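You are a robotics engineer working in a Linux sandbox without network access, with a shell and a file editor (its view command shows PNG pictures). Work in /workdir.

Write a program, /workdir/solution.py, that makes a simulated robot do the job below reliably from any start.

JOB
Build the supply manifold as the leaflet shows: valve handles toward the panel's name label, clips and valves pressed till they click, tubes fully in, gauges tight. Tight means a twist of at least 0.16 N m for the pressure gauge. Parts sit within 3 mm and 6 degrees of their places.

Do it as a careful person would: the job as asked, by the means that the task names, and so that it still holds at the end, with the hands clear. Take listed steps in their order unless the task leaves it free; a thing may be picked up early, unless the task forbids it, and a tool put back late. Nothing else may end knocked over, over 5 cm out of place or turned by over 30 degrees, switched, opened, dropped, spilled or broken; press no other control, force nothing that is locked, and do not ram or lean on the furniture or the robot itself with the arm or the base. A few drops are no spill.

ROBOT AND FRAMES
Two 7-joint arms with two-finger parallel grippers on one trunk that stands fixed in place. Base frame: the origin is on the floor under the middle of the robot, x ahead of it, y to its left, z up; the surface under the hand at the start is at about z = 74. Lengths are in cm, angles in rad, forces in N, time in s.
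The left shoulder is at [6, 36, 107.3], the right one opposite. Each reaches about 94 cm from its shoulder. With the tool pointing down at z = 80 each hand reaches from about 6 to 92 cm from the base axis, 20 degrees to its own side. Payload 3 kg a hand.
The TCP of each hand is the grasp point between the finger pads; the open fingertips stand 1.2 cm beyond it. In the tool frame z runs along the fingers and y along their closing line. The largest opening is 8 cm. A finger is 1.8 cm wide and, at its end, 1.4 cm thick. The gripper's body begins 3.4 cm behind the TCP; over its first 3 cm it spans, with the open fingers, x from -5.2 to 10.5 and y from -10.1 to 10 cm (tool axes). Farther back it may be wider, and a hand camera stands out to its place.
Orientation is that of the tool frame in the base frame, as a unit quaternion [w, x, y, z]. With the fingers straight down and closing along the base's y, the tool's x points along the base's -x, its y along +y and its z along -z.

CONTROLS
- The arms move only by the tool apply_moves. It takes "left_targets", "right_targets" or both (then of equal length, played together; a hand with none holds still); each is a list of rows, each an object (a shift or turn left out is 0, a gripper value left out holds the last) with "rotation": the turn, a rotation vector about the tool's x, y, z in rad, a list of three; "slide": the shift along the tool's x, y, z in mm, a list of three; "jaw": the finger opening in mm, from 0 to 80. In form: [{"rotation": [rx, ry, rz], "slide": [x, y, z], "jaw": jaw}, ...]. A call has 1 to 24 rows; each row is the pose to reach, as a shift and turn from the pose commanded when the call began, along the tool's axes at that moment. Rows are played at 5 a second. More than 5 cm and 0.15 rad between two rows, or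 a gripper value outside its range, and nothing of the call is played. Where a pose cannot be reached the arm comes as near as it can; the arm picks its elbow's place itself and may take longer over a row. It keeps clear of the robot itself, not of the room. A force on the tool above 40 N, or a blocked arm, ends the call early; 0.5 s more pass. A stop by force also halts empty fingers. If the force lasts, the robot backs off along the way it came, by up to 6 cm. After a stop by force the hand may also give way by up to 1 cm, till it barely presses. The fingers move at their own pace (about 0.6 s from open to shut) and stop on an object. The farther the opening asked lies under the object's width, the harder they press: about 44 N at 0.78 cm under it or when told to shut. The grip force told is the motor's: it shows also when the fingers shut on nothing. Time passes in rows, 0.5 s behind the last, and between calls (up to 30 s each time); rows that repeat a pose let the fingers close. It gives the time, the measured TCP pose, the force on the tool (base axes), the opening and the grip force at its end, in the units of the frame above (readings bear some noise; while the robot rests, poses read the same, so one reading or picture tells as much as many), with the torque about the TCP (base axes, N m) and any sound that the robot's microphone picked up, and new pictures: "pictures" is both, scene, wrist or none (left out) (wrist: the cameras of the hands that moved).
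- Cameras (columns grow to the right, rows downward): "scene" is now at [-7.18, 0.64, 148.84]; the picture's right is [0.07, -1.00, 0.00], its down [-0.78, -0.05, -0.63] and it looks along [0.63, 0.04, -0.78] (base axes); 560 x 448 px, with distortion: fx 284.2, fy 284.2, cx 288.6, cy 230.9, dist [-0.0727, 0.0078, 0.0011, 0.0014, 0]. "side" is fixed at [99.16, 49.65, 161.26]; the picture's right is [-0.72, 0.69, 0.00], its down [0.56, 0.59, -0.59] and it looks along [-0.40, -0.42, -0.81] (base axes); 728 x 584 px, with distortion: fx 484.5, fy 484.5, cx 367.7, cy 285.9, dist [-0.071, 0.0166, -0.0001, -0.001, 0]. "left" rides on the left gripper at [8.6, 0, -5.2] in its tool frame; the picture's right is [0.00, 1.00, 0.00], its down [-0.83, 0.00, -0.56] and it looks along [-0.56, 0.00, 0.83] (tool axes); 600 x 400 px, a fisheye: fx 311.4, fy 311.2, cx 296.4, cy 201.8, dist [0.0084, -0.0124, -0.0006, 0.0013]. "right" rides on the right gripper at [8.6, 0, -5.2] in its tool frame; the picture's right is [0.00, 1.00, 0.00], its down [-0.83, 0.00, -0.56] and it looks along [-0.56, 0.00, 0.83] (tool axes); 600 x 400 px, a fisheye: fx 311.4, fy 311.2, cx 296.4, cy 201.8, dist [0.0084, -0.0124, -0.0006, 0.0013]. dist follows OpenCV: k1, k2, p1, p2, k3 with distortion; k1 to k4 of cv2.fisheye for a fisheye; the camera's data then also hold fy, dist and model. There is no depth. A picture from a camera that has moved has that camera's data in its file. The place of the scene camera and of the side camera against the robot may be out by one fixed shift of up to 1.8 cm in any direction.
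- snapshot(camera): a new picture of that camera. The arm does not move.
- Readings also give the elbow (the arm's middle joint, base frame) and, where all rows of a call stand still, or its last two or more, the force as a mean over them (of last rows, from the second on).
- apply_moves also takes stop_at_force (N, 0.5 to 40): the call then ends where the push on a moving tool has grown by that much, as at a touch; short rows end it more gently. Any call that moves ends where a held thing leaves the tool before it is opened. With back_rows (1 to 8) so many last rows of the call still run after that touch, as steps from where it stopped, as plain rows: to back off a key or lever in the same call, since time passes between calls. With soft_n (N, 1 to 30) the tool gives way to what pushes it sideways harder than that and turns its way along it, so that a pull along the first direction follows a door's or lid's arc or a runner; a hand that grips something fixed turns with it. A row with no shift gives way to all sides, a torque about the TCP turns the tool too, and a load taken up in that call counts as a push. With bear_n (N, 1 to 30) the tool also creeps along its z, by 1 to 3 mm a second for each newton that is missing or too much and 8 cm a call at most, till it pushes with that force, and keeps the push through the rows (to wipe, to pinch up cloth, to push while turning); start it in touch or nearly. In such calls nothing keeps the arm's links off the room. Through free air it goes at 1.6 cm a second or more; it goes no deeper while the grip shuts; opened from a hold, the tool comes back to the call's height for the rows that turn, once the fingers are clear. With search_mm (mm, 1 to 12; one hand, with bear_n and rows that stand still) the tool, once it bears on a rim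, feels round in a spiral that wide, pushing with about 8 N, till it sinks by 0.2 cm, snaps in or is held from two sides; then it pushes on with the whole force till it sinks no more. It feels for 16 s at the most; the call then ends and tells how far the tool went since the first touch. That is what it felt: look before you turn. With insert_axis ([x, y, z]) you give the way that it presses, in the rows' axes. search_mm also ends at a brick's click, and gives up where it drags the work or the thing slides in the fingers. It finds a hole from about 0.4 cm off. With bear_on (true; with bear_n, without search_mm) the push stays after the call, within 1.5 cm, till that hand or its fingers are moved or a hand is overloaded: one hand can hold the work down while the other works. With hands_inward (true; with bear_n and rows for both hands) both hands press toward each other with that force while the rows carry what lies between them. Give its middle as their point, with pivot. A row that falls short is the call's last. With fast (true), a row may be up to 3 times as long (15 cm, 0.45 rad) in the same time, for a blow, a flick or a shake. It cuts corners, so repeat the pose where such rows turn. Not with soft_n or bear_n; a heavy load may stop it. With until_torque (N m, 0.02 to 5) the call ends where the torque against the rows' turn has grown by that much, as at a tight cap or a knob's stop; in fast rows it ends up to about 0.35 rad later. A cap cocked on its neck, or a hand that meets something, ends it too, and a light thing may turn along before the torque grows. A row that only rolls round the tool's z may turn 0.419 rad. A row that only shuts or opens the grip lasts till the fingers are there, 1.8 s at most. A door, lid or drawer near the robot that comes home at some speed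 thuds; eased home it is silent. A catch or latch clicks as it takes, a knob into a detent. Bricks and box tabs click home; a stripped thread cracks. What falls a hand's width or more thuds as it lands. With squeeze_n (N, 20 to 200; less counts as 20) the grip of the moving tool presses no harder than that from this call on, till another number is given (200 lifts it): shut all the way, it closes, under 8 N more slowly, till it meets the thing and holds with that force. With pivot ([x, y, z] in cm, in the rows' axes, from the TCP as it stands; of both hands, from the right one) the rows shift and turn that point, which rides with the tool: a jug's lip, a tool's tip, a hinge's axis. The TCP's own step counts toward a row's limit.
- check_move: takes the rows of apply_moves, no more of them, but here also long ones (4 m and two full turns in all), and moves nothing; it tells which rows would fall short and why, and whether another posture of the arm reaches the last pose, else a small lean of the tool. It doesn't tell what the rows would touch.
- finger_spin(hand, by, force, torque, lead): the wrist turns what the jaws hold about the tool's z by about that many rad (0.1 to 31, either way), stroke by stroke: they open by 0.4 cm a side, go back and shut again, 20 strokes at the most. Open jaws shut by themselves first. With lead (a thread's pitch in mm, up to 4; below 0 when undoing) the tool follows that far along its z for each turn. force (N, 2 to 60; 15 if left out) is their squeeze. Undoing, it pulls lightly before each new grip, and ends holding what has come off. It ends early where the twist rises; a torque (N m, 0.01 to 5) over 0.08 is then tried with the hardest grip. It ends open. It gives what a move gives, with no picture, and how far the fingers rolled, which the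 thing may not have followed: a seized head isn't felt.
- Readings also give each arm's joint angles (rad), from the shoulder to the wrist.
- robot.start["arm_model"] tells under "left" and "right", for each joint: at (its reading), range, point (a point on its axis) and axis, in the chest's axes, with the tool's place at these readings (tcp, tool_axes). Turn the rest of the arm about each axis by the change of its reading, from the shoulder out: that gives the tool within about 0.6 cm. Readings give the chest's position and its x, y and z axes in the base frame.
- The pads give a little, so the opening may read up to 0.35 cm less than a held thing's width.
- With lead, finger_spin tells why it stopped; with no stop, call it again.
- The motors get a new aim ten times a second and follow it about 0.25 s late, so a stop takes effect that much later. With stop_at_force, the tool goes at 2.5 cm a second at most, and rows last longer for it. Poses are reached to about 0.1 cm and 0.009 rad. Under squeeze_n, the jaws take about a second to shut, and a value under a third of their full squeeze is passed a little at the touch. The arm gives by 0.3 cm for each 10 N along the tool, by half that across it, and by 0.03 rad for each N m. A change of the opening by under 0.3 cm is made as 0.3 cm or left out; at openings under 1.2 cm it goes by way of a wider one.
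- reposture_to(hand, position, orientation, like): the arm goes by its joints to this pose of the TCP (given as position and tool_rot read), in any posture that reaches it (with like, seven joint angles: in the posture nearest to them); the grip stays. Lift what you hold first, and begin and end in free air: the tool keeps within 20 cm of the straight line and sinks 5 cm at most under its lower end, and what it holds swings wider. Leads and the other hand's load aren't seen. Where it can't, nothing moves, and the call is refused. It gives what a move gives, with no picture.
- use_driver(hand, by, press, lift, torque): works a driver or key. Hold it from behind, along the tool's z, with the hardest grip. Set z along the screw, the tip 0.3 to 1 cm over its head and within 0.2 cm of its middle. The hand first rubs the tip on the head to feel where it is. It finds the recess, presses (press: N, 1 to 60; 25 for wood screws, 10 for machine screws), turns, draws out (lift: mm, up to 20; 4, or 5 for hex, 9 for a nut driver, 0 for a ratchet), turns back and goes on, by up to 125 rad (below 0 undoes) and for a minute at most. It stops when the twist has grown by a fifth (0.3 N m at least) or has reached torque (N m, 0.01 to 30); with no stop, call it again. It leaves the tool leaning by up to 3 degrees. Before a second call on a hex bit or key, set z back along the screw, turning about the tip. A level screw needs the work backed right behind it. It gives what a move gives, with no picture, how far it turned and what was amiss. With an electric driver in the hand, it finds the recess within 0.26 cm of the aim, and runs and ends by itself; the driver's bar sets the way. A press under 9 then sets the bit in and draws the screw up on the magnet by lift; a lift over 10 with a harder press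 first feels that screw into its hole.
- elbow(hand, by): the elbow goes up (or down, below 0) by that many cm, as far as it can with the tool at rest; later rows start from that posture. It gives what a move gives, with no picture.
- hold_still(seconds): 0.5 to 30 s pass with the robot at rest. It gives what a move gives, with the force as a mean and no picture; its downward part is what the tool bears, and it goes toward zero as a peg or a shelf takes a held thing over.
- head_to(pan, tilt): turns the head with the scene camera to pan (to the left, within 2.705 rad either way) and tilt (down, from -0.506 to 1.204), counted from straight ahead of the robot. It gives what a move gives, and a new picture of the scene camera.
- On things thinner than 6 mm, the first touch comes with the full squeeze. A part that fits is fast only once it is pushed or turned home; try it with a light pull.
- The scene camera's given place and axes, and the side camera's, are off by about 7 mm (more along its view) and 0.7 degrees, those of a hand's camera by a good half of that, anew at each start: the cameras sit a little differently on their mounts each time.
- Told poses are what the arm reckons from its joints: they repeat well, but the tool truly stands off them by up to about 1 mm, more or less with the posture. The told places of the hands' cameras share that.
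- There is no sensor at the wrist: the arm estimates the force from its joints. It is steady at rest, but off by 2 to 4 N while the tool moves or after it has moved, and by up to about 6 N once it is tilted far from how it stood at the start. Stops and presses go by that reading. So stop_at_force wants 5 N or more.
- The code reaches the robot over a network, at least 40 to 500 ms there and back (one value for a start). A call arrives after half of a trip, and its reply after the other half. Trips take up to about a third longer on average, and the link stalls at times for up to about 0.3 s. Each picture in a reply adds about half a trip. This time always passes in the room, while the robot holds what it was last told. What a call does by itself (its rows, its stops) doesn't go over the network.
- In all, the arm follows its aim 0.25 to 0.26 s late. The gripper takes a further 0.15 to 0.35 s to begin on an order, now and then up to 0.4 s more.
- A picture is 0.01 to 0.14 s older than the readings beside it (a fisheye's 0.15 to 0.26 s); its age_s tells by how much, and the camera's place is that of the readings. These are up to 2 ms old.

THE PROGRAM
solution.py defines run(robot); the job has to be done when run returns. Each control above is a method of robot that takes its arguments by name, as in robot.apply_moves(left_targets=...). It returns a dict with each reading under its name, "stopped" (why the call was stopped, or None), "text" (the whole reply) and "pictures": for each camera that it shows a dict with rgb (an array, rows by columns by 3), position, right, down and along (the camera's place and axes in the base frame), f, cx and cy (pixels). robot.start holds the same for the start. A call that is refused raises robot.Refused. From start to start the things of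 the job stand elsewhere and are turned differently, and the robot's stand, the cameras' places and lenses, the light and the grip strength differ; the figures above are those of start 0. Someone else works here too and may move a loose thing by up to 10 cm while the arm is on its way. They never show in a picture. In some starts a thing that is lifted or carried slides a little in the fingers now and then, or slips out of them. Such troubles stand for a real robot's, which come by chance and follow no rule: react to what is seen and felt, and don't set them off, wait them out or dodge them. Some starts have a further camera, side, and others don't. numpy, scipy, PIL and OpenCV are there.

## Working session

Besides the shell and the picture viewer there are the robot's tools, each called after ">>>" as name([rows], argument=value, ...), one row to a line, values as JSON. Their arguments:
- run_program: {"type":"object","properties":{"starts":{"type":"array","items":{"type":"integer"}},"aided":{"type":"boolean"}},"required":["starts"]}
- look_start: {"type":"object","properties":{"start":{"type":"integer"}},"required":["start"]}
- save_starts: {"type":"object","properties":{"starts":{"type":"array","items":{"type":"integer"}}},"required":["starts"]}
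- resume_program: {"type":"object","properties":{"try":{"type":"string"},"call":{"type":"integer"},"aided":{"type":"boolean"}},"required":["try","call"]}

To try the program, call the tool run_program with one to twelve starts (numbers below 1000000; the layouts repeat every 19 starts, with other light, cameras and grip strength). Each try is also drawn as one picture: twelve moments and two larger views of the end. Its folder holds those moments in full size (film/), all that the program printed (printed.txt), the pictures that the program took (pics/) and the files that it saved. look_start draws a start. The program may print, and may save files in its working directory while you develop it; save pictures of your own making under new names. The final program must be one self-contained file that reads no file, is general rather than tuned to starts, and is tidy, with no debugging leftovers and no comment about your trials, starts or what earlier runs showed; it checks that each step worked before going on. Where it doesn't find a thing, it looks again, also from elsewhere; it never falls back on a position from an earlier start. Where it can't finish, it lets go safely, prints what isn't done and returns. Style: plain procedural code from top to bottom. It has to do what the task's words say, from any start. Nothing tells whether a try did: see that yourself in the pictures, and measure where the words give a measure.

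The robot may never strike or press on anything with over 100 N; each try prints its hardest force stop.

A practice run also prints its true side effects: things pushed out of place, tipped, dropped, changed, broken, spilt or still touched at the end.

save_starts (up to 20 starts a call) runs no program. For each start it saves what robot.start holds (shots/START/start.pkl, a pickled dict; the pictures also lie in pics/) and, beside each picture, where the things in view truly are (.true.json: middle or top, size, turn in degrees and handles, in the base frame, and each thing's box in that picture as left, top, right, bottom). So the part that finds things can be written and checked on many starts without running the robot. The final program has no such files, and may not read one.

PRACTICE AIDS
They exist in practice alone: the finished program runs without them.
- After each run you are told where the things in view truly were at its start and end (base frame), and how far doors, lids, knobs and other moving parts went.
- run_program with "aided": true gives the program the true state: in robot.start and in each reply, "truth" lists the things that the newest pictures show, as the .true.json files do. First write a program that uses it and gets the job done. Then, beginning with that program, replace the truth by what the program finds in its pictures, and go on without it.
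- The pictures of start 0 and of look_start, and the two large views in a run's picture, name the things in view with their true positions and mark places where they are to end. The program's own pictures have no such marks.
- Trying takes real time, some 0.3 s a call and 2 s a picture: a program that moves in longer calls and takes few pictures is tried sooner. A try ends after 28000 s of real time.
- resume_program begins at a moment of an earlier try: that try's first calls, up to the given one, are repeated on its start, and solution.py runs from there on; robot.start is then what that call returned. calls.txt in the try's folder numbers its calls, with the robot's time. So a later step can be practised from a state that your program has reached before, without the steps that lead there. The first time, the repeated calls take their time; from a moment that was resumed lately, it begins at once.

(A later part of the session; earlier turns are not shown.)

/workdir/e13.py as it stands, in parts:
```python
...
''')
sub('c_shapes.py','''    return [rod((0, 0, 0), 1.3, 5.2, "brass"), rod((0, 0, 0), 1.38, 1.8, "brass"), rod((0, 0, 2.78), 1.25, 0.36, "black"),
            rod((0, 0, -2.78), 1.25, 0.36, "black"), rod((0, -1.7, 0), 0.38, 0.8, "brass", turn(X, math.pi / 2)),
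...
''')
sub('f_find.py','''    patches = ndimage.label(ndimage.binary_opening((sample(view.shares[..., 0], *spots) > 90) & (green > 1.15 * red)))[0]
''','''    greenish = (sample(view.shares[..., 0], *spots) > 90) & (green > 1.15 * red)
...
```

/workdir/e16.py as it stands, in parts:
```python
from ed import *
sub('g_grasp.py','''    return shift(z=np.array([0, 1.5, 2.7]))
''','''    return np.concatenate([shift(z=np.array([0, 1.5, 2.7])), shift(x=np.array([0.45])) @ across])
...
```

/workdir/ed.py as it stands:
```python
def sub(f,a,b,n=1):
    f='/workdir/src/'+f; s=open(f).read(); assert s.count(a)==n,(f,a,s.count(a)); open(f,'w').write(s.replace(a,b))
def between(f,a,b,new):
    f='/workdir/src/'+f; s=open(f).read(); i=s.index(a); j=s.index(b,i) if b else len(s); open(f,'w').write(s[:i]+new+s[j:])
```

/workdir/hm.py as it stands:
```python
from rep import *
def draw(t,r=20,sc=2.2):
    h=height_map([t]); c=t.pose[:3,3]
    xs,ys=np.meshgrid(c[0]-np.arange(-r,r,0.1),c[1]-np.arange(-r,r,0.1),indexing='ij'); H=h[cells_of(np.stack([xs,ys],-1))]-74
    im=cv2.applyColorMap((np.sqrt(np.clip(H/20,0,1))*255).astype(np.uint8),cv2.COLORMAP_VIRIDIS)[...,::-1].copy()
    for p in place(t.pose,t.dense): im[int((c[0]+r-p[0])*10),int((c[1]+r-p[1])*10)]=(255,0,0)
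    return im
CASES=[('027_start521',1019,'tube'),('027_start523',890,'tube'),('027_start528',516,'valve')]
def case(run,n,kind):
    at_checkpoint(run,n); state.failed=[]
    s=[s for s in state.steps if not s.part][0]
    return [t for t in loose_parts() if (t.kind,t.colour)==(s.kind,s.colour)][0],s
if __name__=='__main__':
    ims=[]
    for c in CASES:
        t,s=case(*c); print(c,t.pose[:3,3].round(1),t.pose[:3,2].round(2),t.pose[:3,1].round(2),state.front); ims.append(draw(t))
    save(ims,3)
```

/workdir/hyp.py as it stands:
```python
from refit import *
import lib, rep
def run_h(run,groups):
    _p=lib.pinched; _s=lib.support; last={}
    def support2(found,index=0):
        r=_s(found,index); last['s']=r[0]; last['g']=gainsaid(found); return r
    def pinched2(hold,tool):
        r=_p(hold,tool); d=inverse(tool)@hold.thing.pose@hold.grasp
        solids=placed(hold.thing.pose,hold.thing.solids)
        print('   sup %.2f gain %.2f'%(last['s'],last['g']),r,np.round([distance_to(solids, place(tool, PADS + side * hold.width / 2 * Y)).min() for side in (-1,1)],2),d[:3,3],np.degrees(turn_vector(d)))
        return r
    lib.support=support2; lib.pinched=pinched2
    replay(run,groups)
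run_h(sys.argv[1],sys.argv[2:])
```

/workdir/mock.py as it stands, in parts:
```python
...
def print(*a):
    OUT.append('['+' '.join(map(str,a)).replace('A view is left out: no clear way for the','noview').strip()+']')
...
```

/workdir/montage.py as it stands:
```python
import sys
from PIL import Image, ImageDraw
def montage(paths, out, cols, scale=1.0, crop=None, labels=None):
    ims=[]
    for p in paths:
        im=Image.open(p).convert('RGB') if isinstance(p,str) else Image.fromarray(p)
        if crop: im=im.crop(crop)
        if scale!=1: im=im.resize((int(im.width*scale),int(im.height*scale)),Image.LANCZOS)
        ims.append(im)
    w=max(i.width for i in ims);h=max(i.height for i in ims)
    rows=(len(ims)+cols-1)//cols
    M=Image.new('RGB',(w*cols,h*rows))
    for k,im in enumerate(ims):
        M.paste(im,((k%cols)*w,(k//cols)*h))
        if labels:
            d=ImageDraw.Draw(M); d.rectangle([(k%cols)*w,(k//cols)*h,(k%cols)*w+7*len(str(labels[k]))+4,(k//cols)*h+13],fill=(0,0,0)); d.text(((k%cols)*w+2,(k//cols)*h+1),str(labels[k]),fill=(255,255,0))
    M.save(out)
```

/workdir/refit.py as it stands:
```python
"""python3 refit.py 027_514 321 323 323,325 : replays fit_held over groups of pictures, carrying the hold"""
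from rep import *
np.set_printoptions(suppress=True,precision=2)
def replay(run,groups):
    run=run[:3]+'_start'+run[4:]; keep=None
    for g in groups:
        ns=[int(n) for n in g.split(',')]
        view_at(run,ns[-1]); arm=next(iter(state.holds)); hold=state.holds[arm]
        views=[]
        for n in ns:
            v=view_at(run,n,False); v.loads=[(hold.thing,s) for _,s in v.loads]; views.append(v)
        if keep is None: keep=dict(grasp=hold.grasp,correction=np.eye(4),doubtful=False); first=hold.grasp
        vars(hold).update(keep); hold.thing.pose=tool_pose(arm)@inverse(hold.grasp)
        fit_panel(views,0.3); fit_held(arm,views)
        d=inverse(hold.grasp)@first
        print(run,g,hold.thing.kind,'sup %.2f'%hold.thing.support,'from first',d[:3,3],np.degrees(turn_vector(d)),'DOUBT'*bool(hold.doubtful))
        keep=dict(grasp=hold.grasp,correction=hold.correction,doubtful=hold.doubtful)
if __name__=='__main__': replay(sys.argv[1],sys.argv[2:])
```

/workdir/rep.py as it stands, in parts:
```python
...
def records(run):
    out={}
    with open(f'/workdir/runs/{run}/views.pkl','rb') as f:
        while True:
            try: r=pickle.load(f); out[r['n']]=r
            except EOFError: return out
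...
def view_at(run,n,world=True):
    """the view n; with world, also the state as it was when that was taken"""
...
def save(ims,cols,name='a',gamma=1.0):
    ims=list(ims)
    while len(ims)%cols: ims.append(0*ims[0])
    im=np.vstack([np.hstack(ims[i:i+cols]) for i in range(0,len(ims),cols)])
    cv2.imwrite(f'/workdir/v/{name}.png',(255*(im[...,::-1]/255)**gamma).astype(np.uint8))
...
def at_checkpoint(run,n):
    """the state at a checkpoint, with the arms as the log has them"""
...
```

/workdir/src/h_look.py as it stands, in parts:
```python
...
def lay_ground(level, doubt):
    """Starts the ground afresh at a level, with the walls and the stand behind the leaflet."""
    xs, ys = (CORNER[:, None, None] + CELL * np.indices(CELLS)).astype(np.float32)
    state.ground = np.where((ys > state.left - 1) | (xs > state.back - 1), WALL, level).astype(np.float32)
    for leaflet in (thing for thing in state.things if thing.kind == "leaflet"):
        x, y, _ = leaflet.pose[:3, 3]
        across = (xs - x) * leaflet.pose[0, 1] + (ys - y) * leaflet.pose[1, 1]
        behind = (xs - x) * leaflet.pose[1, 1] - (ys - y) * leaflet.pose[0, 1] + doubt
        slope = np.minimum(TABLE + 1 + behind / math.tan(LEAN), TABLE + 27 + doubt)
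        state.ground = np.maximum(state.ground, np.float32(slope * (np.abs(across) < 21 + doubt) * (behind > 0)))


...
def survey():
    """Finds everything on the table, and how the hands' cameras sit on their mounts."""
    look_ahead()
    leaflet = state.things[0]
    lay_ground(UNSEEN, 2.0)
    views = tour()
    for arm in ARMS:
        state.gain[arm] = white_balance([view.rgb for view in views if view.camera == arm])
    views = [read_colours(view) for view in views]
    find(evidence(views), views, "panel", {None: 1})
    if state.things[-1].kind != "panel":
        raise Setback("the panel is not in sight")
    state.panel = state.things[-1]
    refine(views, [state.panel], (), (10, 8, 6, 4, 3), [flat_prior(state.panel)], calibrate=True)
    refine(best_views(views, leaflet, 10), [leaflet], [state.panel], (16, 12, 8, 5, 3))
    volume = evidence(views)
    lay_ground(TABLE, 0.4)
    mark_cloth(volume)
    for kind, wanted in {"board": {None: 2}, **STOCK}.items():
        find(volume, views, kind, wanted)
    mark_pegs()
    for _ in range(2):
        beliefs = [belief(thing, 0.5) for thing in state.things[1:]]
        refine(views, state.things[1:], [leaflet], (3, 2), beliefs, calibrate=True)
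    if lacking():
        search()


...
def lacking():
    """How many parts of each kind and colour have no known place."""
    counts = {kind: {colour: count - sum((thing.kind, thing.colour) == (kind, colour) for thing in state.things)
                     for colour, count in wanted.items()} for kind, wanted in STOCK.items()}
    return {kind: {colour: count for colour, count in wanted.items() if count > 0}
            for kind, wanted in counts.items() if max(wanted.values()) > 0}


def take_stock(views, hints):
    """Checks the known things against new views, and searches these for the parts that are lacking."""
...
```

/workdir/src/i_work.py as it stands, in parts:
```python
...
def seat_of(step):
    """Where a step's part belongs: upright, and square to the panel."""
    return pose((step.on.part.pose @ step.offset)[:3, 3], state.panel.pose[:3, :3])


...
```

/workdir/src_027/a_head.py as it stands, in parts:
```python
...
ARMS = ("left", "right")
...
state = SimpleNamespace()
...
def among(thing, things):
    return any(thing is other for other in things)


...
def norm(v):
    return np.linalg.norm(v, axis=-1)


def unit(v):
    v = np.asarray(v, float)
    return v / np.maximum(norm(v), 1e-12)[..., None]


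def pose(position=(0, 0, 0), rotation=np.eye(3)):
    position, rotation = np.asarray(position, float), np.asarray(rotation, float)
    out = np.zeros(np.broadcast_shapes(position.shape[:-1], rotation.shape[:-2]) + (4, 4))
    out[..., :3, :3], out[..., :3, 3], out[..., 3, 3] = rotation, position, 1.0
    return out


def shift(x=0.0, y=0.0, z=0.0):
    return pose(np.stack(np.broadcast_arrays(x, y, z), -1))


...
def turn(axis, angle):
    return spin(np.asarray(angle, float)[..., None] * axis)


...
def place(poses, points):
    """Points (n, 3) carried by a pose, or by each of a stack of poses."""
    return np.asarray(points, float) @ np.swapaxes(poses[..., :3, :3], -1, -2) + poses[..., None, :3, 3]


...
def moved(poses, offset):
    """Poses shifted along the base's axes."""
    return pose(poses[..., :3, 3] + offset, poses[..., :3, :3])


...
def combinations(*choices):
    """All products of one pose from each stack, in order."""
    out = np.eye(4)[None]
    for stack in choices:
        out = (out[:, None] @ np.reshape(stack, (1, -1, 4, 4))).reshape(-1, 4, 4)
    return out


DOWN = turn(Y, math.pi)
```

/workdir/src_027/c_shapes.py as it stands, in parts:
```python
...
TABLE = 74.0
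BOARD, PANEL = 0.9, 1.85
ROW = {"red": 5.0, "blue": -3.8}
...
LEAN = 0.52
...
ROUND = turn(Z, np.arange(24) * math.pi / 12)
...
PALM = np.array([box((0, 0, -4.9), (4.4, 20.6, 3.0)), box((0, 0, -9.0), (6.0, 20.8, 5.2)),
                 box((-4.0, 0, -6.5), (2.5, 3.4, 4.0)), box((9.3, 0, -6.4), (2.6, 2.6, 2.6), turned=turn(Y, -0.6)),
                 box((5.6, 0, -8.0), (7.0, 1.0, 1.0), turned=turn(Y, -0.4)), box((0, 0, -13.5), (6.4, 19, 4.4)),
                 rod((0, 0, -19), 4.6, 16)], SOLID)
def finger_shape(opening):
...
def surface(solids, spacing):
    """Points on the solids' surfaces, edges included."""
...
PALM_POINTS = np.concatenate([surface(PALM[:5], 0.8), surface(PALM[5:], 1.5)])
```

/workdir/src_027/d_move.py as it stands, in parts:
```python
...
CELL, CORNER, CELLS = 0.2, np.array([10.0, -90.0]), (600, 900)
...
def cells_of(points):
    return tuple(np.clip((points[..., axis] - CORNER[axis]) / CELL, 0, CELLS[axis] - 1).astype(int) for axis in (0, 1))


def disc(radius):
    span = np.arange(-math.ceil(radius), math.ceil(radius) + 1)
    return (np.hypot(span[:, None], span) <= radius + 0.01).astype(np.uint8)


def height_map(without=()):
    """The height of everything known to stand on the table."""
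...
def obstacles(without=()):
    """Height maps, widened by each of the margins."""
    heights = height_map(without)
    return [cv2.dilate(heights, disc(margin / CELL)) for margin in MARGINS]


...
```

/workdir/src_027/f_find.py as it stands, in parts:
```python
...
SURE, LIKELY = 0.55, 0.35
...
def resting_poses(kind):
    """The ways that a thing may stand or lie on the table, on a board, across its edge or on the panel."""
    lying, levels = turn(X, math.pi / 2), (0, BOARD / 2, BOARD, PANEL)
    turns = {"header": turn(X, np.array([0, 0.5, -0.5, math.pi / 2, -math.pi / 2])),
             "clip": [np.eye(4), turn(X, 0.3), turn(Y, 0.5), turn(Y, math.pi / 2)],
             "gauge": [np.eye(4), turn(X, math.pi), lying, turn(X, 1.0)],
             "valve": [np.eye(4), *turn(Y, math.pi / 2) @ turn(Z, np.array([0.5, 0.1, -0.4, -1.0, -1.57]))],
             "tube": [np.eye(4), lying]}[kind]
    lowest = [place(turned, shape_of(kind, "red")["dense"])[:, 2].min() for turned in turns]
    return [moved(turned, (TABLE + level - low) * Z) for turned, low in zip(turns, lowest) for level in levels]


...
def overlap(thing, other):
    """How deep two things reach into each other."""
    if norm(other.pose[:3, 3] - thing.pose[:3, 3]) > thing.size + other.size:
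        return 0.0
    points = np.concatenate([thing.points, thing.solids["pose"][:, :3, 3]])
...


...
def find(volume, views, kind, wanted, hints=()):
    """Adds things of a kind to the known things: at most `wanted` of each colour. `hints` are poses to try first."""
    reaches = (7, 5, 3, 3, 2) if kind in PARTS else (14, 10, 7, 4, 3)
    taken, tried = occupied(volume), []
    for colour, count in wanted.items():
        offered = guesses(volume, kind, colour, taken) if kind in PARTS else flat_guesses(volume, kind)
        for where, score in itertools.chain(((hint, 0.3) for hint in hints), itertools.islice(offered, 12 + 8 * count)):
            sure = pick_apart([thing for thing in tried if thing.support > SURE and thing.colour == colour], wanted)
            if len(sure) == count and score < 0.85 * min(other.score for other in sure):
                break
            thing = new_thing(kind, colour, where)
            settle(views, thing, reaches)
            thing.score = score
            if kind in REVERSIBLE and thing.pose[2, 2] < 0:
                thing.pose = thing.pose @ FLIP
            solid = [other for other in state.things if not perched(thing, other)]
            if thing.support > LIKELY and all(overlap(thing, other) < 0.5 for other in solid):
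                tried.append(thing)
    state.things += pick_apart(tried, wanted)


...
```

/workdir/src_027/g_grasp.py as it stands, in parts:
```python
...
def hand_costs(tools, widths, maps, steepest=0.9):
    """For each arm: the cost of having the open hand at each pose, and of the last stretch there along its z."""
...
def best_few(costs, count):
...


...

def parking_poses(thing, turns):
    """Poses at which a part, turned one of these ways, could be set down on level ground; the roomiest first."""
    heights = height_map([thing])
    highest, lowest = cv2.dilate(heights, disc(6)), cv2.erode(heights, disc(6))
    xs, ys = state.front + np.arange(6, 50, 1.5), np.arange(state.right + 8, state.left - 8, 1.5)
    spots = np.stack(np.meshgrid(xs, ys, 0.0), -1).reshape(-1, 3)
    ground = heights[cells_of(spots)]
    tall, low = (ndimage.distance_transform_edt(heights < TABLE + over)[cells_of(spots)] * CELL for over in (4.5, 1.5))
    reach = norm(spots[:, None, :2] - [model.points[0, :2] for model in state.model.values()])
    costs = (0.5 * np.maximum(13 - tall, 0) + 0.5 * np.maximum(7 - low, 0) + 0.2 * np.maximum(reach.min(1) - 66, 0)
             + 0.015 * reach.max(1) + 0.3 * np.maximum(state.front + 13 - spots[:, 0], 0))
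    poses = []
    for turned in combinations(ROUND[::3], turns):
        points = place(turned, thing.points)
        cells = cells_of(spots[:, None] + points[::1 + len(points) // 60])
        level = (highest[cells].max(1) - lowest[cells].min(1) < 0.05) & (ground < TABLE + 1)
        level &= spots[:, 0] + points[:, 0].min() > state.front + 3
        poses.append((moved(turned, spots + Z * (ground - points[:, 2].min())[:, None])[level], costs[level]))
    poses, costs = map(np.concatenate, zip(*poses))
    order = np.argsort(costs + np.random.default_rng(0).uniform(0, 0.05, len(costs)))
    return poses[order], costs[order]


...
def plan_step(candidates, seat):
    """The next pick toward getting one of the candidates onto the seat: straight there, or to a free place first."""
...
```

```bash
cd /workdir && diff -r src src_027 | head -90
```

```text
diff -r src/h_look.py src_027/h_look.py
275c275
< PADS = np.array([(x, 0, z) for x in (-0.7, 0, 0.7) for z in (-0.3, 0.45, 1.2)])
---
> PADS = np.array([(x, 0, z) for x in (-0.7, 0, 0.7) for z in (-0.3, 0.3, 0.9)])
281,286c281
<     return all(distance_to(solids, place(tool, PADS + side * hold.width / 2 * Y)).min() < 0.35 for side in (-1, 1))
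< 
< 
< def has_slid(first, second):
<     distance, angle = gap(first, second)
<     return distance + 3 * angle > 0.55
---
>     return all(distance_to(solids, place(tool, PADS + side * hold.width / 2 * Y)).min() < 0.25 for side in (-1, 1))
292c287
<     One camera always has the same sight of the part, so later fits do not build on what it alone has shown.
---
>     One camera always has the same sight of the part, so its small corrections are not added up.
295,296c290,291
<     thing, last, expected = hold.thing, hold.thing.pose, tool @ hold.correction @ inverse(hold.grasp)
<     slides = combinations(shift(x=np.array([0, 0.6, -0.6])), shift(z=np.array([0, 0.6, -0.6, 1.4])),
---
>     thing, expected = hold.thing, tool @ hold.correction @ inverse(hold.grasp)
>     slides = combinations(shift(x=np.array([0, 0.6, -0.6])), shift(z=np.array([0, 0.6, -0.6])),
299,303c294,298
<     starts = [last] * int(has_slid(expected, last)) + [tool @ slide @ inverse(tool) @ expected for slide in slides]
<     cases = [(expected, [0.12, 0.04, 0.06, 0.02, 0.025 + 0.005 * WEIGHT[thing.kind], 0.02], (12, 9, 7, 5, 4, 4), 0.0)]
<     cases += [(start, [0.3, 0.05, 0.3, 0.04, 0.15, 0.04], (16, 12, 9, 7, 5, 4, 4), 0.12) for start in starts]
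<     tried = [(0.25, last)]
<     for thing.pose, spreads, reaches, handicap in cases:
---
>     cases = [(np.eye(4), [0.12, 0.04, 0.06, 0.02, 0.025 + 0.005 * WEIGHT[thing.kind], 0.02], (12, 9, 7, 5, 4, 4), 0.0)]
>     cases += [(slide, [0.3, 0.05, 0.3, 0.04, 0.15, 0.04], (16, 12, 9, 7, 5, 4, 4), 0.12) for slide in slides]
>     tried = [(0.25, thing.pose)]
>     for slide, spreads, reaches, handicap in cases:
>         thing.pose = tool @ slide @ inverse(tool) @ expected
308c303
<             tried.append((0.45, expected if has_slid(expected, last) else last))
---
>             tried.append((0.45, tried[0][1]))
312a308,309
>     distance, angle = gap(expected, thing.pose)
>     slid = distance + 3 * angle > 0.55
314,315c311,312
<     hold.correction = np.eye(4) if len(views) > 1 else inverse(tool) @ expected @ hold.grasp
<     hold.doubtful = len(views) == 1 and (hold.doubtful or has_slid(expected, thing.pose) or thing.support < 0.45)
---
>     hold.correction = np.eye(4) if slid or len(views) > 1 else inverse(tool) @ expected @ hold.grasp
>     hold.doubtful = len(views) == 1 and (hold.doubtful or slid or thing.support < 0.45)
diff -r src/i_work.py src_027/i_work.py
138,141c138
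<     views = [look(arm)]
<     fit_held(arm, views)
<     if hold.doubtful:
<         fit_held(arm, views + side_views(arm))
---
>     fit_held(arm, [look(arm)])
225c222
<         if hold.doubtful or attempt == 0 and hold.tries > 1:
---
>         if attempt < 3 and hold.doubtful or attempt == 0 and hold.tries > 1:
```

```bash
cd /workdir && export OMP_NUM_THREADS=1 OPENBLAS_NUM_THREADS=1; cat > restock.py <<'EOF'
"""python3 restock.py 027_514 377-386 : replays take_stock on a range of pictures"""
from rep import *
np.set_printoptions(suppress=True,precision=2)
def restock(run,span,hints=()):
    run=run[:3]+'_start'+run[4:]; lo,hi=map(int,span.split('-')); ns=[n for n in records(run) if lo<=n<=hi]
    view_at(run,ns[0]); state.holds={}; views=[view_at(run,n,False) for n in ns]
    known=list(state.things); t=time.process_time(); print(run,ns,'lacking',lacking())
    take_stock(views,list(hints))
    print('  %.0fs'%(time.process_time()-t),[(x.kind,x.pose[:3,3].round(1),round(float(x.support),2),round(float(x.border))) for x in state.things if not among(x,known)],'lacking',lacking())
if __name__=='__main__':
    for s in sys.argv[2:]: restock(sys.argv[1],s)
EOF
grep -n "look .* pic\|^search\|checkpoint" runs/027_start514/log.txt | awk '/pic 37[0-9]/{p=1} /pic 47/{p=0} p' | awk '{printf "%s ", ($0 ~ /pic/ ? $NF : "|")} END{print ""}'; python3 restock.py 027_514 373-390
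```

```text
377 379 381 383 386 388 392 394 396 398 401 403 405 407 409 411 413 415 417 419 423 425 427 429 431 434 436 438 440 442 444 446 448 450 452 | | 456 458 460 462 464 466 469 | | 
027_start514 [377, 379, 381, 383, 386, 388] lacking {'clip': {None: 1}}
  2s [] lacking {'clip': {None: 1}}
```

```bash
cd /workdir && export OMP_NUM_THREADS=1 OPENBLAS_NUM_THREADS=1; cat > e29.py <<'EOF'
from ed import *
sub('c_shapes.py','BOARD, PANEL = 0.9, 1.85','BOARD, PANEL, BAR = 0.9, 1.85, 5.75')
sub('f_find.py','''on a board, across its edge or on the panel."""
    lying, levels = turn(X, math.pi / 2), (0, BOARD / 2, BOARD, PANEL)''','''on a board, across its edge, on the panel or a header."""
    lying, levels = turn(X, math.pi / 2), (0, BOARD / 2, BOARD, PANEL) + (BAR,) * (kind != "header")''')
EOF
python3 e29.py; python3 restock.py 027_514 373-390 392-452
```

```text
027_start514 [377, 379, 381, 383, 386, 388] lacking {'clip': {None: 1}}
  2s [('clip', array([67.4, -5.8, 80.4]), 0.86, 187)] lacking {}
027_start514 [392, 394, 396, 398, 401, 403, 405, 407, 409, 411, 413, 415, 417, 419, 423, 425, 427, 429, 431, 434, 436, 438, 440, 442, 444, 446, 448, 450, 452] lacking {'clip': {None: 1}}
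  6s [('clip', array([67.5, -5.7, 80.4]), 0.8, 442)] lacking {}
```

```bash
cd /workdir && export OMP_NUM_THREADS=1 OPENBLAS_NUM_THREADS=1; python3 - <<'EOF'
from ed import *
sub('f_find.py','''            if thing.support > LIKELY and all(overlap(thing, other) < 0.5 for other in solid):''','''            at_edge = min(thing.pose[:2, 3] - (state.front, state.right)) < 3
            if thing.support > (SURE if at_edge else LIKELY) and all(overlap(thing, other) < 0.5 for other in solid):''')
EOF
grep -h "^   leaflet" runs/027_*/log.txt; python3 hm.py
```

```text
   leaflet None [78.18  5.95 74.34] r[-0.7 29.7  2.8] 0.00
   leaflet None [77.24  4.07 74.39] r[-0.7 29.6  2.5] 0.00
   leaflet None [71.99  9.05 74.41] r[ 0.  29.6 -0. ] 0.00
   leaflet None [ 77.82 -15.9   74.33] r[ 1.3 29.7 -4.9] 0.00
   leaflet None [ 87.5  -18.34  74.35] r[-0.  29.9  0.7] 0.00
   leaflet None [75.65 -9.86 74.34] r[-0.  29.9  0.1] 0.00
   leaflet None [88.08  4.46 74.36] r[-0.7 29.6  3.2] 0.00
   leaflet None [ 82.97 -12.3   74.34] r[ 0.5 29.6 -1.9] 0.00
   leaflet None [ 71.53 -10.92  74.32] r[ 0.3 29.8 -1.1] 0.00
   leaflet None [80.53  7.71 74.3 ] r[-0.3 29.8  1.1] 0.00
   leaflet None [67.72  2.27 74.37] r[ 1.1 29.7 -4.6] 0.00
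   leaflet None [76.49  7.8  74.32] r[ 0.1 29.7 -0.1] 0.00
('027_start521', 1019, 'tube') [78.6  5.3 74.7] [-0.74 -0.68 -0.  ] [-0. -0.  1.] 37.0
('027_start523', 890, 'tube') [ 54.2 -10.4  74.7] [-0.89 -0.45  0.01] [ 0.02 -0.    1.  ] 36.0
('027_start528', 516, 'valve') [70.8 -6.1 75.2] [-0.02  1.    0.01] [ 0.9   0.02 -0.43] 31.0
```

View /workdir/v/a.png

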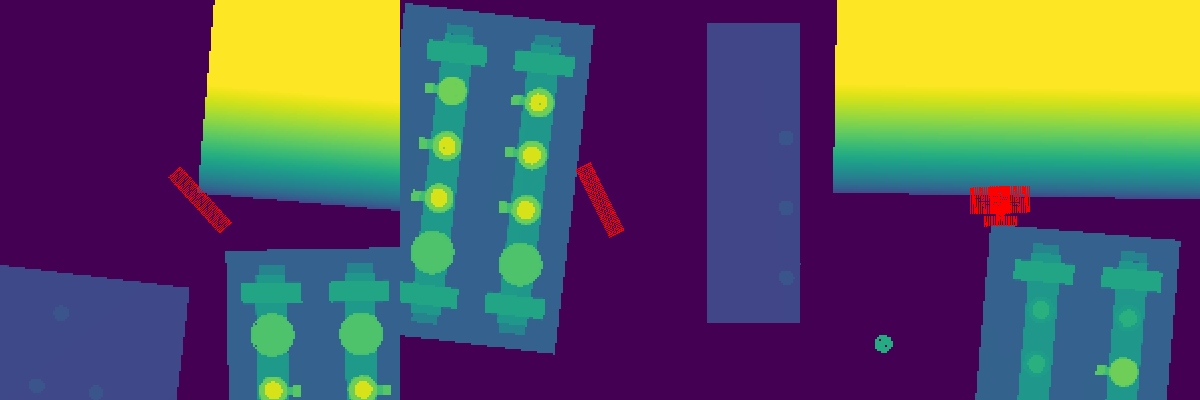

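```bash
cd /workdir && export OMP_NUM_THREADS=1 OPENBLAS_NUM_THREADS=1; grep -h "^plan_step" runs/02[127]_*/log.txt | awk '{print $4}' | sort -n | awk '{b=($1=="inf")?"inf":int($1/3)*3; c[b]++} END{for(k in c) print k,c[k]}' | sort -n | tr '\n' ';'; echo
cat > e30.py <<'EOF'
from ed import *
between('g_grasp.py','def parking_poses(thing, turns):','    poses = []\n    for turned','''def crowding_at(heights, spots):
    """The cost of a part's lying at each spot: near other things, far from the shoulders or near the table's edge."""
    tall, low = (ndimage.distance_transform_edt(heights < TABLE + over)[cells_of(spots)] * CELL for over in (4.5, 1.5))
    reach = norm(spots[:, None, :2] - [model.points[0, :2] for model in state.model.values()])
    return (0.5 * np.maximum(13 - tall, 0) + 0.5 * np.maximum(7 - low, 0) + 0.2 * np.maximum(reach.min(1) - 66, 0)
            + 0.015 * reach.max(1) + 0.3 * np.maximum(state.front + 13 - spots[:, 0], 0))


def parking_poses(thing, turns):
    """Poses at which a part, turned one of these ways, could be set down on level ground; the roomiest first."""
    heights = height_map([thing])
    highest, lowest = cv2.dilate(heights, disc(6)), cv2.erode(heights, disc(6))
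    xs, ys = state.front + np.arange(6, 50, 1.5), np.arange(state.right + 8, state.left - 8, 1.5)
    spots = np.stack(np.meshgrid(xs, ys, 0.0), -1).reshape(-1, 3)
    ground, costs = heights[cells_of(spots)], crowding_at(heights, spots)
''')
open('/workdir/src/g_push.py','w').write('''

# ---------------------------------------------------------------- pushing a part out of a tight spot

TIP_RADIUS, STROKE = 1.0, 0.25 * np.arange(1, 49)


def foresee_pushes(thing, free, starts, ways):
    """Shifts and turns of a lying part while a fingertip goes from each start along each way; nan once it is wedged.

    `free` is the distance from what stands round about.
    """
    centre, slopes = thing.pose[:2, 3], np.stack(np.gradient(free), -1)
    rim = np.unique(np.round((place(thing.pose, thing.points)[:, :2] - centre) / 0.3), axis=0) * 0.3
    free, spread = free - min(free[cells_of(centre + rim)].min(), 0), (rim ** 2).sum(1).mean()
    moves, every, found = np.zeros((len(starts), 3)), np.arange(len(starts)), []
    for length in STROKE:
        for by_finger in (True, False) * 3:
            cos, sin = np.cos(moves[:, 2:]), np.sin(moves[:, 2:])
            levers = np.stack([cos * rim[:, 0] - sin * rim[:, 1], sin * rim[:, 0] + cos * rim[:, 1]], -1)
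            points = centre + moves[:, None, :2] + levers
            away = points - (starts + length * ways)[:, None]
            depths = TIP_RADIUS - norm(away) if by_finger else -free[cells_of(points)]
            deepest = every, depths.argmax(1)
            normal = unit(away[deepest] if by_finger else slopes[cells_of(points[deepest])])
            twist = levers[deepest][:, 0] * normal[:, 1] - levers[deepest][:, 1] * normal[:, 0]
            share = np.maximum(depths[deepest], 0) / (1 + twist ** 2 / spread)
            moves += share[:, None] * np.column_stack([normal, twist / spread])
        wedged = norm(away).min(1) < TIP_RADIUS - 0.25
        found.append(np.where(wedged[:, None], np.nan, moves + 0 * (found[-1] if found else 0)))
    return np.array(found)


def fingertip_poses():
    """Poses of the open hand, leaning or not, at which one of its fingertips stands just over the origin."""
    turns = combinations(ROUND, turn(Y, np.array([0, 0.35, -0.35, 0.7, -0.7])), turn(X, np.array([0.05, 0.3])), DOWN)
    tools = np.concatenate([turns @ flip @ shift(y=side * 4.73, z=-1.2) for flip, side in zip(ROUND[::12], (1, -1))])
    return moved(tools, (0.35 - place(tools, surface(finger_shape(8), 2))[..., 2].min(1))[:, None] * Z)


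def plan_push(thing):
    """A straight stroke of one fingertip that takes a lying part to more open ground; None if there is none."""
    heights, centre = height_map([thing]), thing.pose[:3, 3]
    body = place(thing.pose, thing.points)
    floor = max(body[:, 2].min(), TABLE)
    blocked = heights > floor + 0.6
    free = CELL * (ndimage.distance_transform_edt(~blocked) - ndimage.distance_transform_edt(blocked))
    spots = centre[:2] + np.random.default_rng(len(state.failed)).uniform(-1, 1, (1500, 2)) * (thing.size + 2)
    spots = spots[(np.abs(cdist(spots, body[:, :2]).min(1) - 1.6) < 0.25) & (free[cells_of(spots)] > 1)][:40]
    starts, ways = np.repeat(spots, len(ROUND), 0), np.tile(ROUND[:, :2, 0], (len(spots), 1))
    ahead = ((centre[:2] - starts) * ways).sum(1) > 0
    starts, ways = starts[ahead], ways[ahead]
    moves, tips = foresee_pushes(thing, free, starts, ways), starts + STROKE[:, None, None] * ways
    usable = np.isfinite(moves[..., 0]) & (np.minimum.accumulate(free[cells_of(tips)]) > 1)
    steps, strokes = np.nonzero(usable & (STROKE % 1.5 == 0)[:, None])
    moves = np.concatenate([np.zeros((1, 3)), moves[steps, strokes]])
    poses = moved(turn(Z, moves[:, 2]) @ moved(thing.pose, -centre), centre + moves * (X + Y))
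    hemmed = np.maximum(2.5 - free[cells_of(place(poses, thing.points[::4]))], 0).mean(1)
    costs = crowding_at(heights, poses[:, :3, 3]) + 3 * hemmed
    costs = costs[1:] - costs[0] + 0.1 * STROKE[steps] + 1.5 * np.maximum(-ways[strokes, 0], 0)
    hands, maps, best = fingertip_poses(), (obstacles(), obstacles([thing])), None
    for index in best_few(np.where(costs < -0.3, costs, np.inf), 60):
        if best and best.cost < costs[index] + 1.5:
            break
        start, end = (np.append(spot, floor) for spot in (starts[strokes[index]], tips[steps[index], strokes[index]]))
        tools, totals = moved(hands, start), dict.fromkeys(ARMS, costs[index])
        for share in np.linspace(0, 1, 6):
            widths = 8.0 * np.isfinite(np.minimum(*totals.values()) + np.zeros(len(tools)))
            found = hand_costs(moved(tools, share * (end - start)), widths, maps[int(share > 0)])
            totals = {arm: totals[arm] + found[arm] / 15 for arm in ARMS}
        for arm, total in totals.items():
            if total.min() < (best.cost if best else np.inf):
                best = SimpleNamespace(cost=total.min(), arm=arm, start=tools[total.argmin()], stroke=end - start,
                                       outcome=poses[index + 1])
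    return best
''')
EOF
python3 e30.py; cat build.py | head -30
cat > pp.py <<'EOF'
from hm import *
np.set_printoptions(suppress=True,precision=2)
def show(t,p,r=20):
    im=draw(t); c=t.pose[:3,3]; px=lambda q:(int((c[1]+r-q[1])*10),int((c[0]+r-q[0])*10))
    if p:
        for q in place(p.outcome,t.points): cv2.circle(im,px(q),1,(255,200,0),-1)
        for T in (p.start,moved(p.start,p.stroke)):
            for q in place(T,surface(finger_shape(8)[[0,3]],0.3)): cv2.circle(im,px(q),0,(255,255,255),-1)
        for q in place(p.start,PALM_POINTS[:len(surface(PALM[:1],0.8))]): cv2.circle(im,px(q),0,(255,120,255),-1)
    return im
if __name__=='__main__':
    ims=[]
    for c in CASES:
        t,s=case(*c); t0=time.process_time(); p=plan_push(t); ims.append(show(t,p))
        print(c,'%.0fs'%(time.process_time()-t0),p and (round(p.cost,1),p.arm,p.stroke,p.start[:3,2],p.outcome[:3,3]-t.pose[:3,3]))
        if p: t.pose=p.outcome; print('   onward',plan_step([t],seat_of(s)).cost)
    save(ims,3)
EOF
python3 pp.py
```

```text
0 471;inf 26;3 98;6 190;9 110;12 16;15 6;18 3;21 2;24 2;27 2;30 4;
"""python3 build.py [--final] [--order 0,1,2] [--resume RUN CALL] [--extra file] [--quiet]"""
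import sys,glob,base64
a=sys.argv[1:]
s='\n\n\n'.join(open(f).read().strip() for f in sorted(glob.glob('/workdir/src/[a-w]_*.py')))+'\n'
if '--final' not in a:
    s+=open('/workdir/src/x_dev.py').read()
    s+=f"\nORDER={eval('['+a[a.index('--order')+1]+']') if '--order' in a else None}\nOVERLAYS={'--quiet' not in a}\nRESUME=None\n"
    if '--resume' in a:
        run,call=a[a.index('--resume')+1:][:2]
        s+=f"RESUME={base64.b64encode(open(f'/workdir/runs/{run}/state{int(call):04d}.pkl','rb').read())!r}\nRESUME_CALL={int(call)}\n"
    if '--extra' in a: s+=open(a[a.index('--extra')+1]).read()
open('/workdir/solution.py','w').write(s); compile(s,'solution.py','exec'); print(len(s.split('\n')),'lines')
('027_start521', 1019, 'tube') 1s (-2.9, 'left', array([4.5 , 7.79, 0.  ]), array([ 0.01,  0.05, -1.  ]), array([5.57, 5.4 , 0.  ]))
   onward 15.577185510772585
('027_start523', 890, 'tube') 1s (-4.4, 'right', array([ 6.36, -6.36,  0.  ]), array([-0.14,  0.32, -0.94]), array([ 6.03, -5.32,  0.  ]))
   onward 7.226550365400773
('027_start528', 516, 'valve') 2s (0.8, 'right', array([ 0. , -1.5,  0. ]), array([ 0.33, -0.3 , -0.9 ]), array([-0.35, -1.1 ,  0.  ]))
   onward inf
```

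View /workdir/v/a.png

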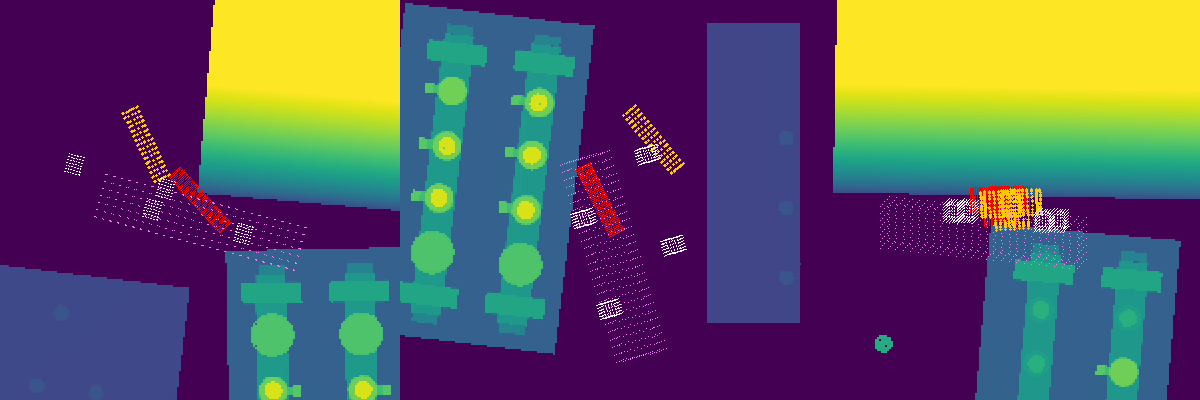

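```bash
cd /workdir; export OMP_NUM_THREADS=1 OPENBLAS_NUM_THREADS=1; cat spot.py; grep -n "checkpoint 516" -B40 runs/027_start528/log.txt | grep "look" | tail -8
```

```text
"""python3 spot.py RUN x y z half pics... -> v/a.png crops round a place"""
from rep import *
run=sys.argv[1]; P=np.array([list(map(float,sys.argv[2:5]))]); h=int(sys.argv[5]); ims=[]; R=records(run)
ns=[]
for a in sys.argv[6:]:
    ns+=[n for n in R if int(a.split('-')[0])<=n<=int(a.split('-')[-1])]
for n in ns:
    v=view_at(run,n); im=(v.rgb*state.gain[v.camera]).clip(0,255).astype(np.uint8); c,r=project(v,P); x,y=int(np.clip(c[0],0,599)),int(np.clip(r[0],0,399))
    im=cv2.resize(np.pad(im,((h,h),(h,h),(0,0)))[y:y+2*h,x:x+2*h],(300,300),interpolation=cv2.INTER_CUBIC); cv2.putText(im,str(n),(5,15),0,0.5,(255,255,0)); ims.append(im)
save(ims,min(5,len(ims)),gamma=0.75)
788-  #497 look right pic 498
793-  #500 look right pic 501
798-  #502 look right pic 503
808-  #508 look right pic 509
812-  #511 look right pic 512
815-  #512 look right pic 513
817-  #514 look right pic 515
819-  #516 look right pic 517
```

```bash
cd /workdir && export OMP_NUM_THREADS=1 OPENBLAS_NUM_THREADS=1; python3 - <<'EOF'
from ed import *
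sub('h_look.py','np.minimum(TABLE + 1 + behind / math.tan(LEAN), TABLE + 27 + doubt)','np.minimum(TABLE + 0.3 + behind / math.tan(LEAN), TABLE + 27 + doubt)')
sub('h_look.py','lay_ground(TABLE, 0.4)','lay_ground(TABLE, 0.2)')
s=open('hm.py').read()
s=s.replace("def case(run,n,kind):\n    at_checkpoint(run,n); state.failed=[]\n","""def reground():
    \"\"\"replaces an old run's leaflet slope by the current one\"\"\"
    old=state.ground.copy(); lay_ground(TABLE,1.0); zone=state.ground>TABLE; lay_ground(TABLE,0.2); state.ground=np.where(zone,state.ground,old)
def case(run,n,kind):
    at_checkpoint(run,n); state.failed=[]; reground()
""")
open('hm.py','w').write(s)
s=open('pp.py').read()
s=s.replace("t0=time.process_time(); p=","print('now',plan_step([t],seat_of(s)).cost); t0=time.process_time(); p=")
open('pp.py','w').write(s)
EOF
python3 pp.py; python3 spot.py 027_start528 70.8 -6.1 75.2 60 498 501 503 509 512 513 515 517; cat mc.py
```

```text
now inf
('027_start521', 1019, 'tube') 1s (-6.4, 'left', array([ 0. , 10.5,  0. ]), array([ 0.36, -0.53, -0.76]), array([-2.65,  5.73,  0.  ]))
   onward 5.053893885744051
now inf
('027_start523', 890, 'tube') 1s (-4.4, 'right', array([ 6.36, -6.36,  0.  ]), array([-0.14,  0.32, -0.94]), array([ 6.03, -5.32,  0.  ]))
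   onward 7.226550365400773
now inf
('027_start528', 516, 'valve') 1s (0.5, 'left', array([ 0.75, -1.3 ,  0.  ]), array([ 0.  ,  0.05, -1.  ]), array([-0.27, -0.26,  0.  ]))
   onward inf
"""random dropped poses: can the part still be taken? python3 mc.py seed count"""
import sys,os; os.environ['NOTOUR']='1'
src=open('/workdir/mock.py').read().split("if __name__")[0]; exec(src)
P=builtins.print
def rest_on(t,where):
    t.pose=where; fl=floor_map(); pts=place(t.pose,t.dense); t.pose=moved(where,(fl[cells_of(pts)]-pts[:,2]).max()*Z)
    c=t.pose[:3,3]; pts=place(t.pose,t.dense); low=pts[pts[:,2]-fl[cells_of(pts)]<0.12]
    return norm(low[:,:2].mean(0)-c[:2])<1.2 and all(overlap(t,o)<0.02 for o in neighbours(t,0) if o.kind in PARTS) and c[0]>state.front+2 and c[2]<TABLE+4
def scene(seed):
    global OUT,RNG
    OUT=[]; RNG=R=np.random.default_rng(seed); n=int(R.integers(19)); world(n); k=int(R.integers(2,20))
    if os.environ.get('KIND'): k=int(R.choice([i for i,x in enumerate(state.steps) if x.kind==os.environ['KIND']]))
    for s in state.steps[:k]:
        c=[t for t in loose_parts() if (t.kind,t.colour)==(s.kind,s.colour)]; t=c[R.integers(len(c))]
        t.pose,t.home,t.mounted,s.part=seat_of(s),s.home,True,t
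    s=state.steps[k]; c=[t for t in loose_parts() if (t.kind,t.colour)==(s.kind,s.colour)]; t=c[R.integers(len(c))]; o=t.pose[:3,3].copy(); t.top_known=True
    while True:
        turns={'clip':[np.eye(4),turn(X,math.pi),turn(Y,math.pi/2)],'gauge':[turn(X,math.pi),turn(X,1.0)],'tube':[turn(X,math.pi/2)],'valve':[lying_turn(t,turn(Y,math.pi/2)@turn(Z,a)) for a in (-1,-2.2)]}[t.kind]
        w=moved(turn(Z,R.uniform(0,6.28))@turns[R.integers(len(turns))],o+np.append(R.normal(0,8,2),0))
        if rest_on(t,w): break
    rolled=False
    if t.kind=='tube':
        d=np.cross(Z,t.pose[:3,2])*0.1
        for _ in range(int(R.exponential(80))):
            b=t.pose
            if not rest_on(t,moved(b,d)) or t.pose[2,3]>b[2,3]+0.03: t.pose=b; rolled=True; break
    return n,k,s,t,rolled
if __name__=='__main__':
  for seed in (range(int(sys.argv[1]),int(sys.argv[1])+int(sys.argv[2])) if len(sys.argv)==3 else map(int,sys.argv[2:])):
    n,k,s,t,rolled=scene(seed); t0=time.time(); p=plan_step([t],seat_of(s))
    P(seed,'L',n,k,t.kind,np.round(t.pose[:3,3],1),'rolled'*rolled,f'{p.cost:.0f}',f'w{p.width:.1f} {p.thing.kind} {"h"*bool(p.way)} m{p.mounting}' if np.isfinite(p.cost) else '',f'{time.time()-t0:.0f}s',flush=True)
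```

View /workdir/v/a.png

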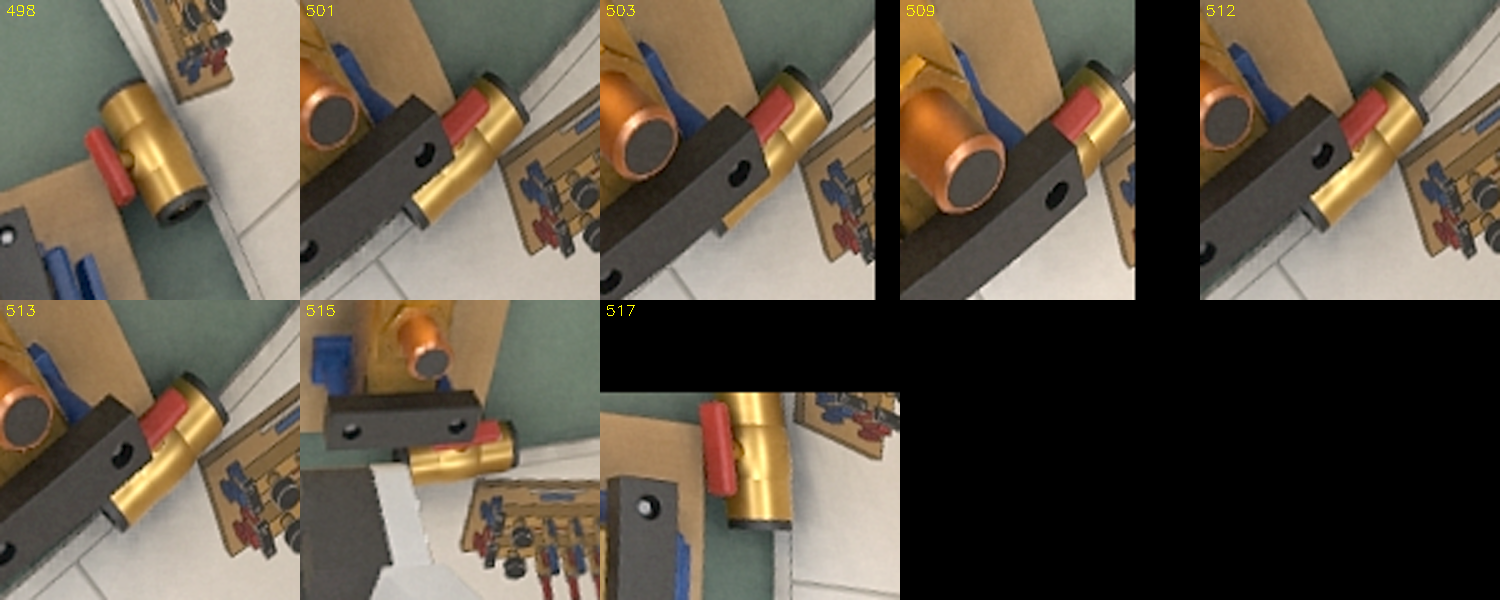

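```bash
cd /workdir && export OMP_NUM_THREADS=1 OPENBLAS_NUM_THREADS=1; cat > x5.py <<'EOF'
from pp import *
import lib
t,s=case(*CASES[2])
src=open('/workdir/src/g_push.py').read().replace("    hands, maps, best =","    DBG.update(locals())\n    hands, maps, best =")
lib.DBG={}; exec(src,vars(lib)); p=lib.plan_push(t); D=SimpleNamespace(**lib.DBG)
print('floor',D.floor,'spots',len(D.spots),(D.spots-t.pose[:2,3]).round(1).tolist())
o=np.argsort(D.costs)[:8]
for i in o: print(round(D.costs[i],1),D.starts[D.strokes[i]]-t.pose[:2,3],D.ways[D.strokes[i]],STROKE[D.steps[i]],D.moves[i+1])
rim=place(t.pose,t.points); print('min free',D.free[cells_of(rim)].min())
H=fingertip_poses(); M=obstacles()
for dx in (-1.5,-1,-0.5,0):
    c=hand_costs(moved(H,np.array([t.pose[0,3]+dx,t.pose[1,3]-4.6,74])),np.full(len(H),8.),M); print(dx,{a:(np.isfinite(v).sum(),v.min().round(1)) for a,v in c.items()})
EOF
python3 x5.py
```

```text
floor 74.0 spots 40 [[-1.1, 4.3], [-2.7, 3.5], [-4.3, 2.3], [-3.6, 2.6], [-0.9, 4.5], [-2.9, 3.0], [-3.4, 3.0], [-0.6, 4.6], [-4.0, 2.5], [-1.7, 4.5], [-2.7, 3.8], [-0.9, 4.5], [-1.8, 4.7], [-2.1, 4.3], [-2.8, 3.5], [-1.9, 4.4], [-2.1, 4.3], [-3.6, 2.7], [-0.8, 4.4], [-2.8, 4.0], [-2.7, 3.0], [-3.5, 3.0], [-0.7, -4.7], [-3.3, 2.9], [-2.2, 4.5], [-0.9, -4.4], [-0.9, -4.8], [-3.7, 2.8], [-3.7, 2.9], [-3.3, 3.3], [-3.5, 2.8], [-0.6, 4.6], [-2.9, 3.7], [-1.0, -4.4], [-1.3, -4.7], [-2.1, 4.4], [-0.7, -4.6], [-2.2, 4.0], [-3.6, 2.6], [-0.4, 4.6]]
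-1.1 [-1.31 -4.65] [0. 1.] 4.5 [-0.26  3.72 -0.17]
-1.1 [-1.31 -4.65] [0. 1.] 10.5 [-0.18  9.69 -0.24]
-1.0 [-1.31 -4.65] [0. 1.] 6.0 [-0.22  5.21 -0.16]
-0.9 [-0.88 -4.82] [0. 1.] 6.0 [-0.19  5.12 -0.17]
-0.9 [-1.31 -4.65] [0. 1.] 7.5 [-0.17  6.7  -0.2 ]
-0.9 [-1.04 -4.42] [0. 1.] 4.5 [-0.21  4.01 -0.13]
-0.9 [-1.31 -4.65] [0. 1.] 12.0 [-0.06 11.16 -0.21]
-0.9 [-0.72 -4.56] [0. 1.] 6.0 [-0.16  5.4  -0.15]
min free -0.8
-1.5 {'left': (2, 6.4), 'right': (3, 6.1)}
-1 {'left': (0, inf), 'right': (0, inf)}
-0.5 {'left': (0, inf), 'right': (0, inf)}
0 {'left': (0, inf), 'right': (0, inf)}
```

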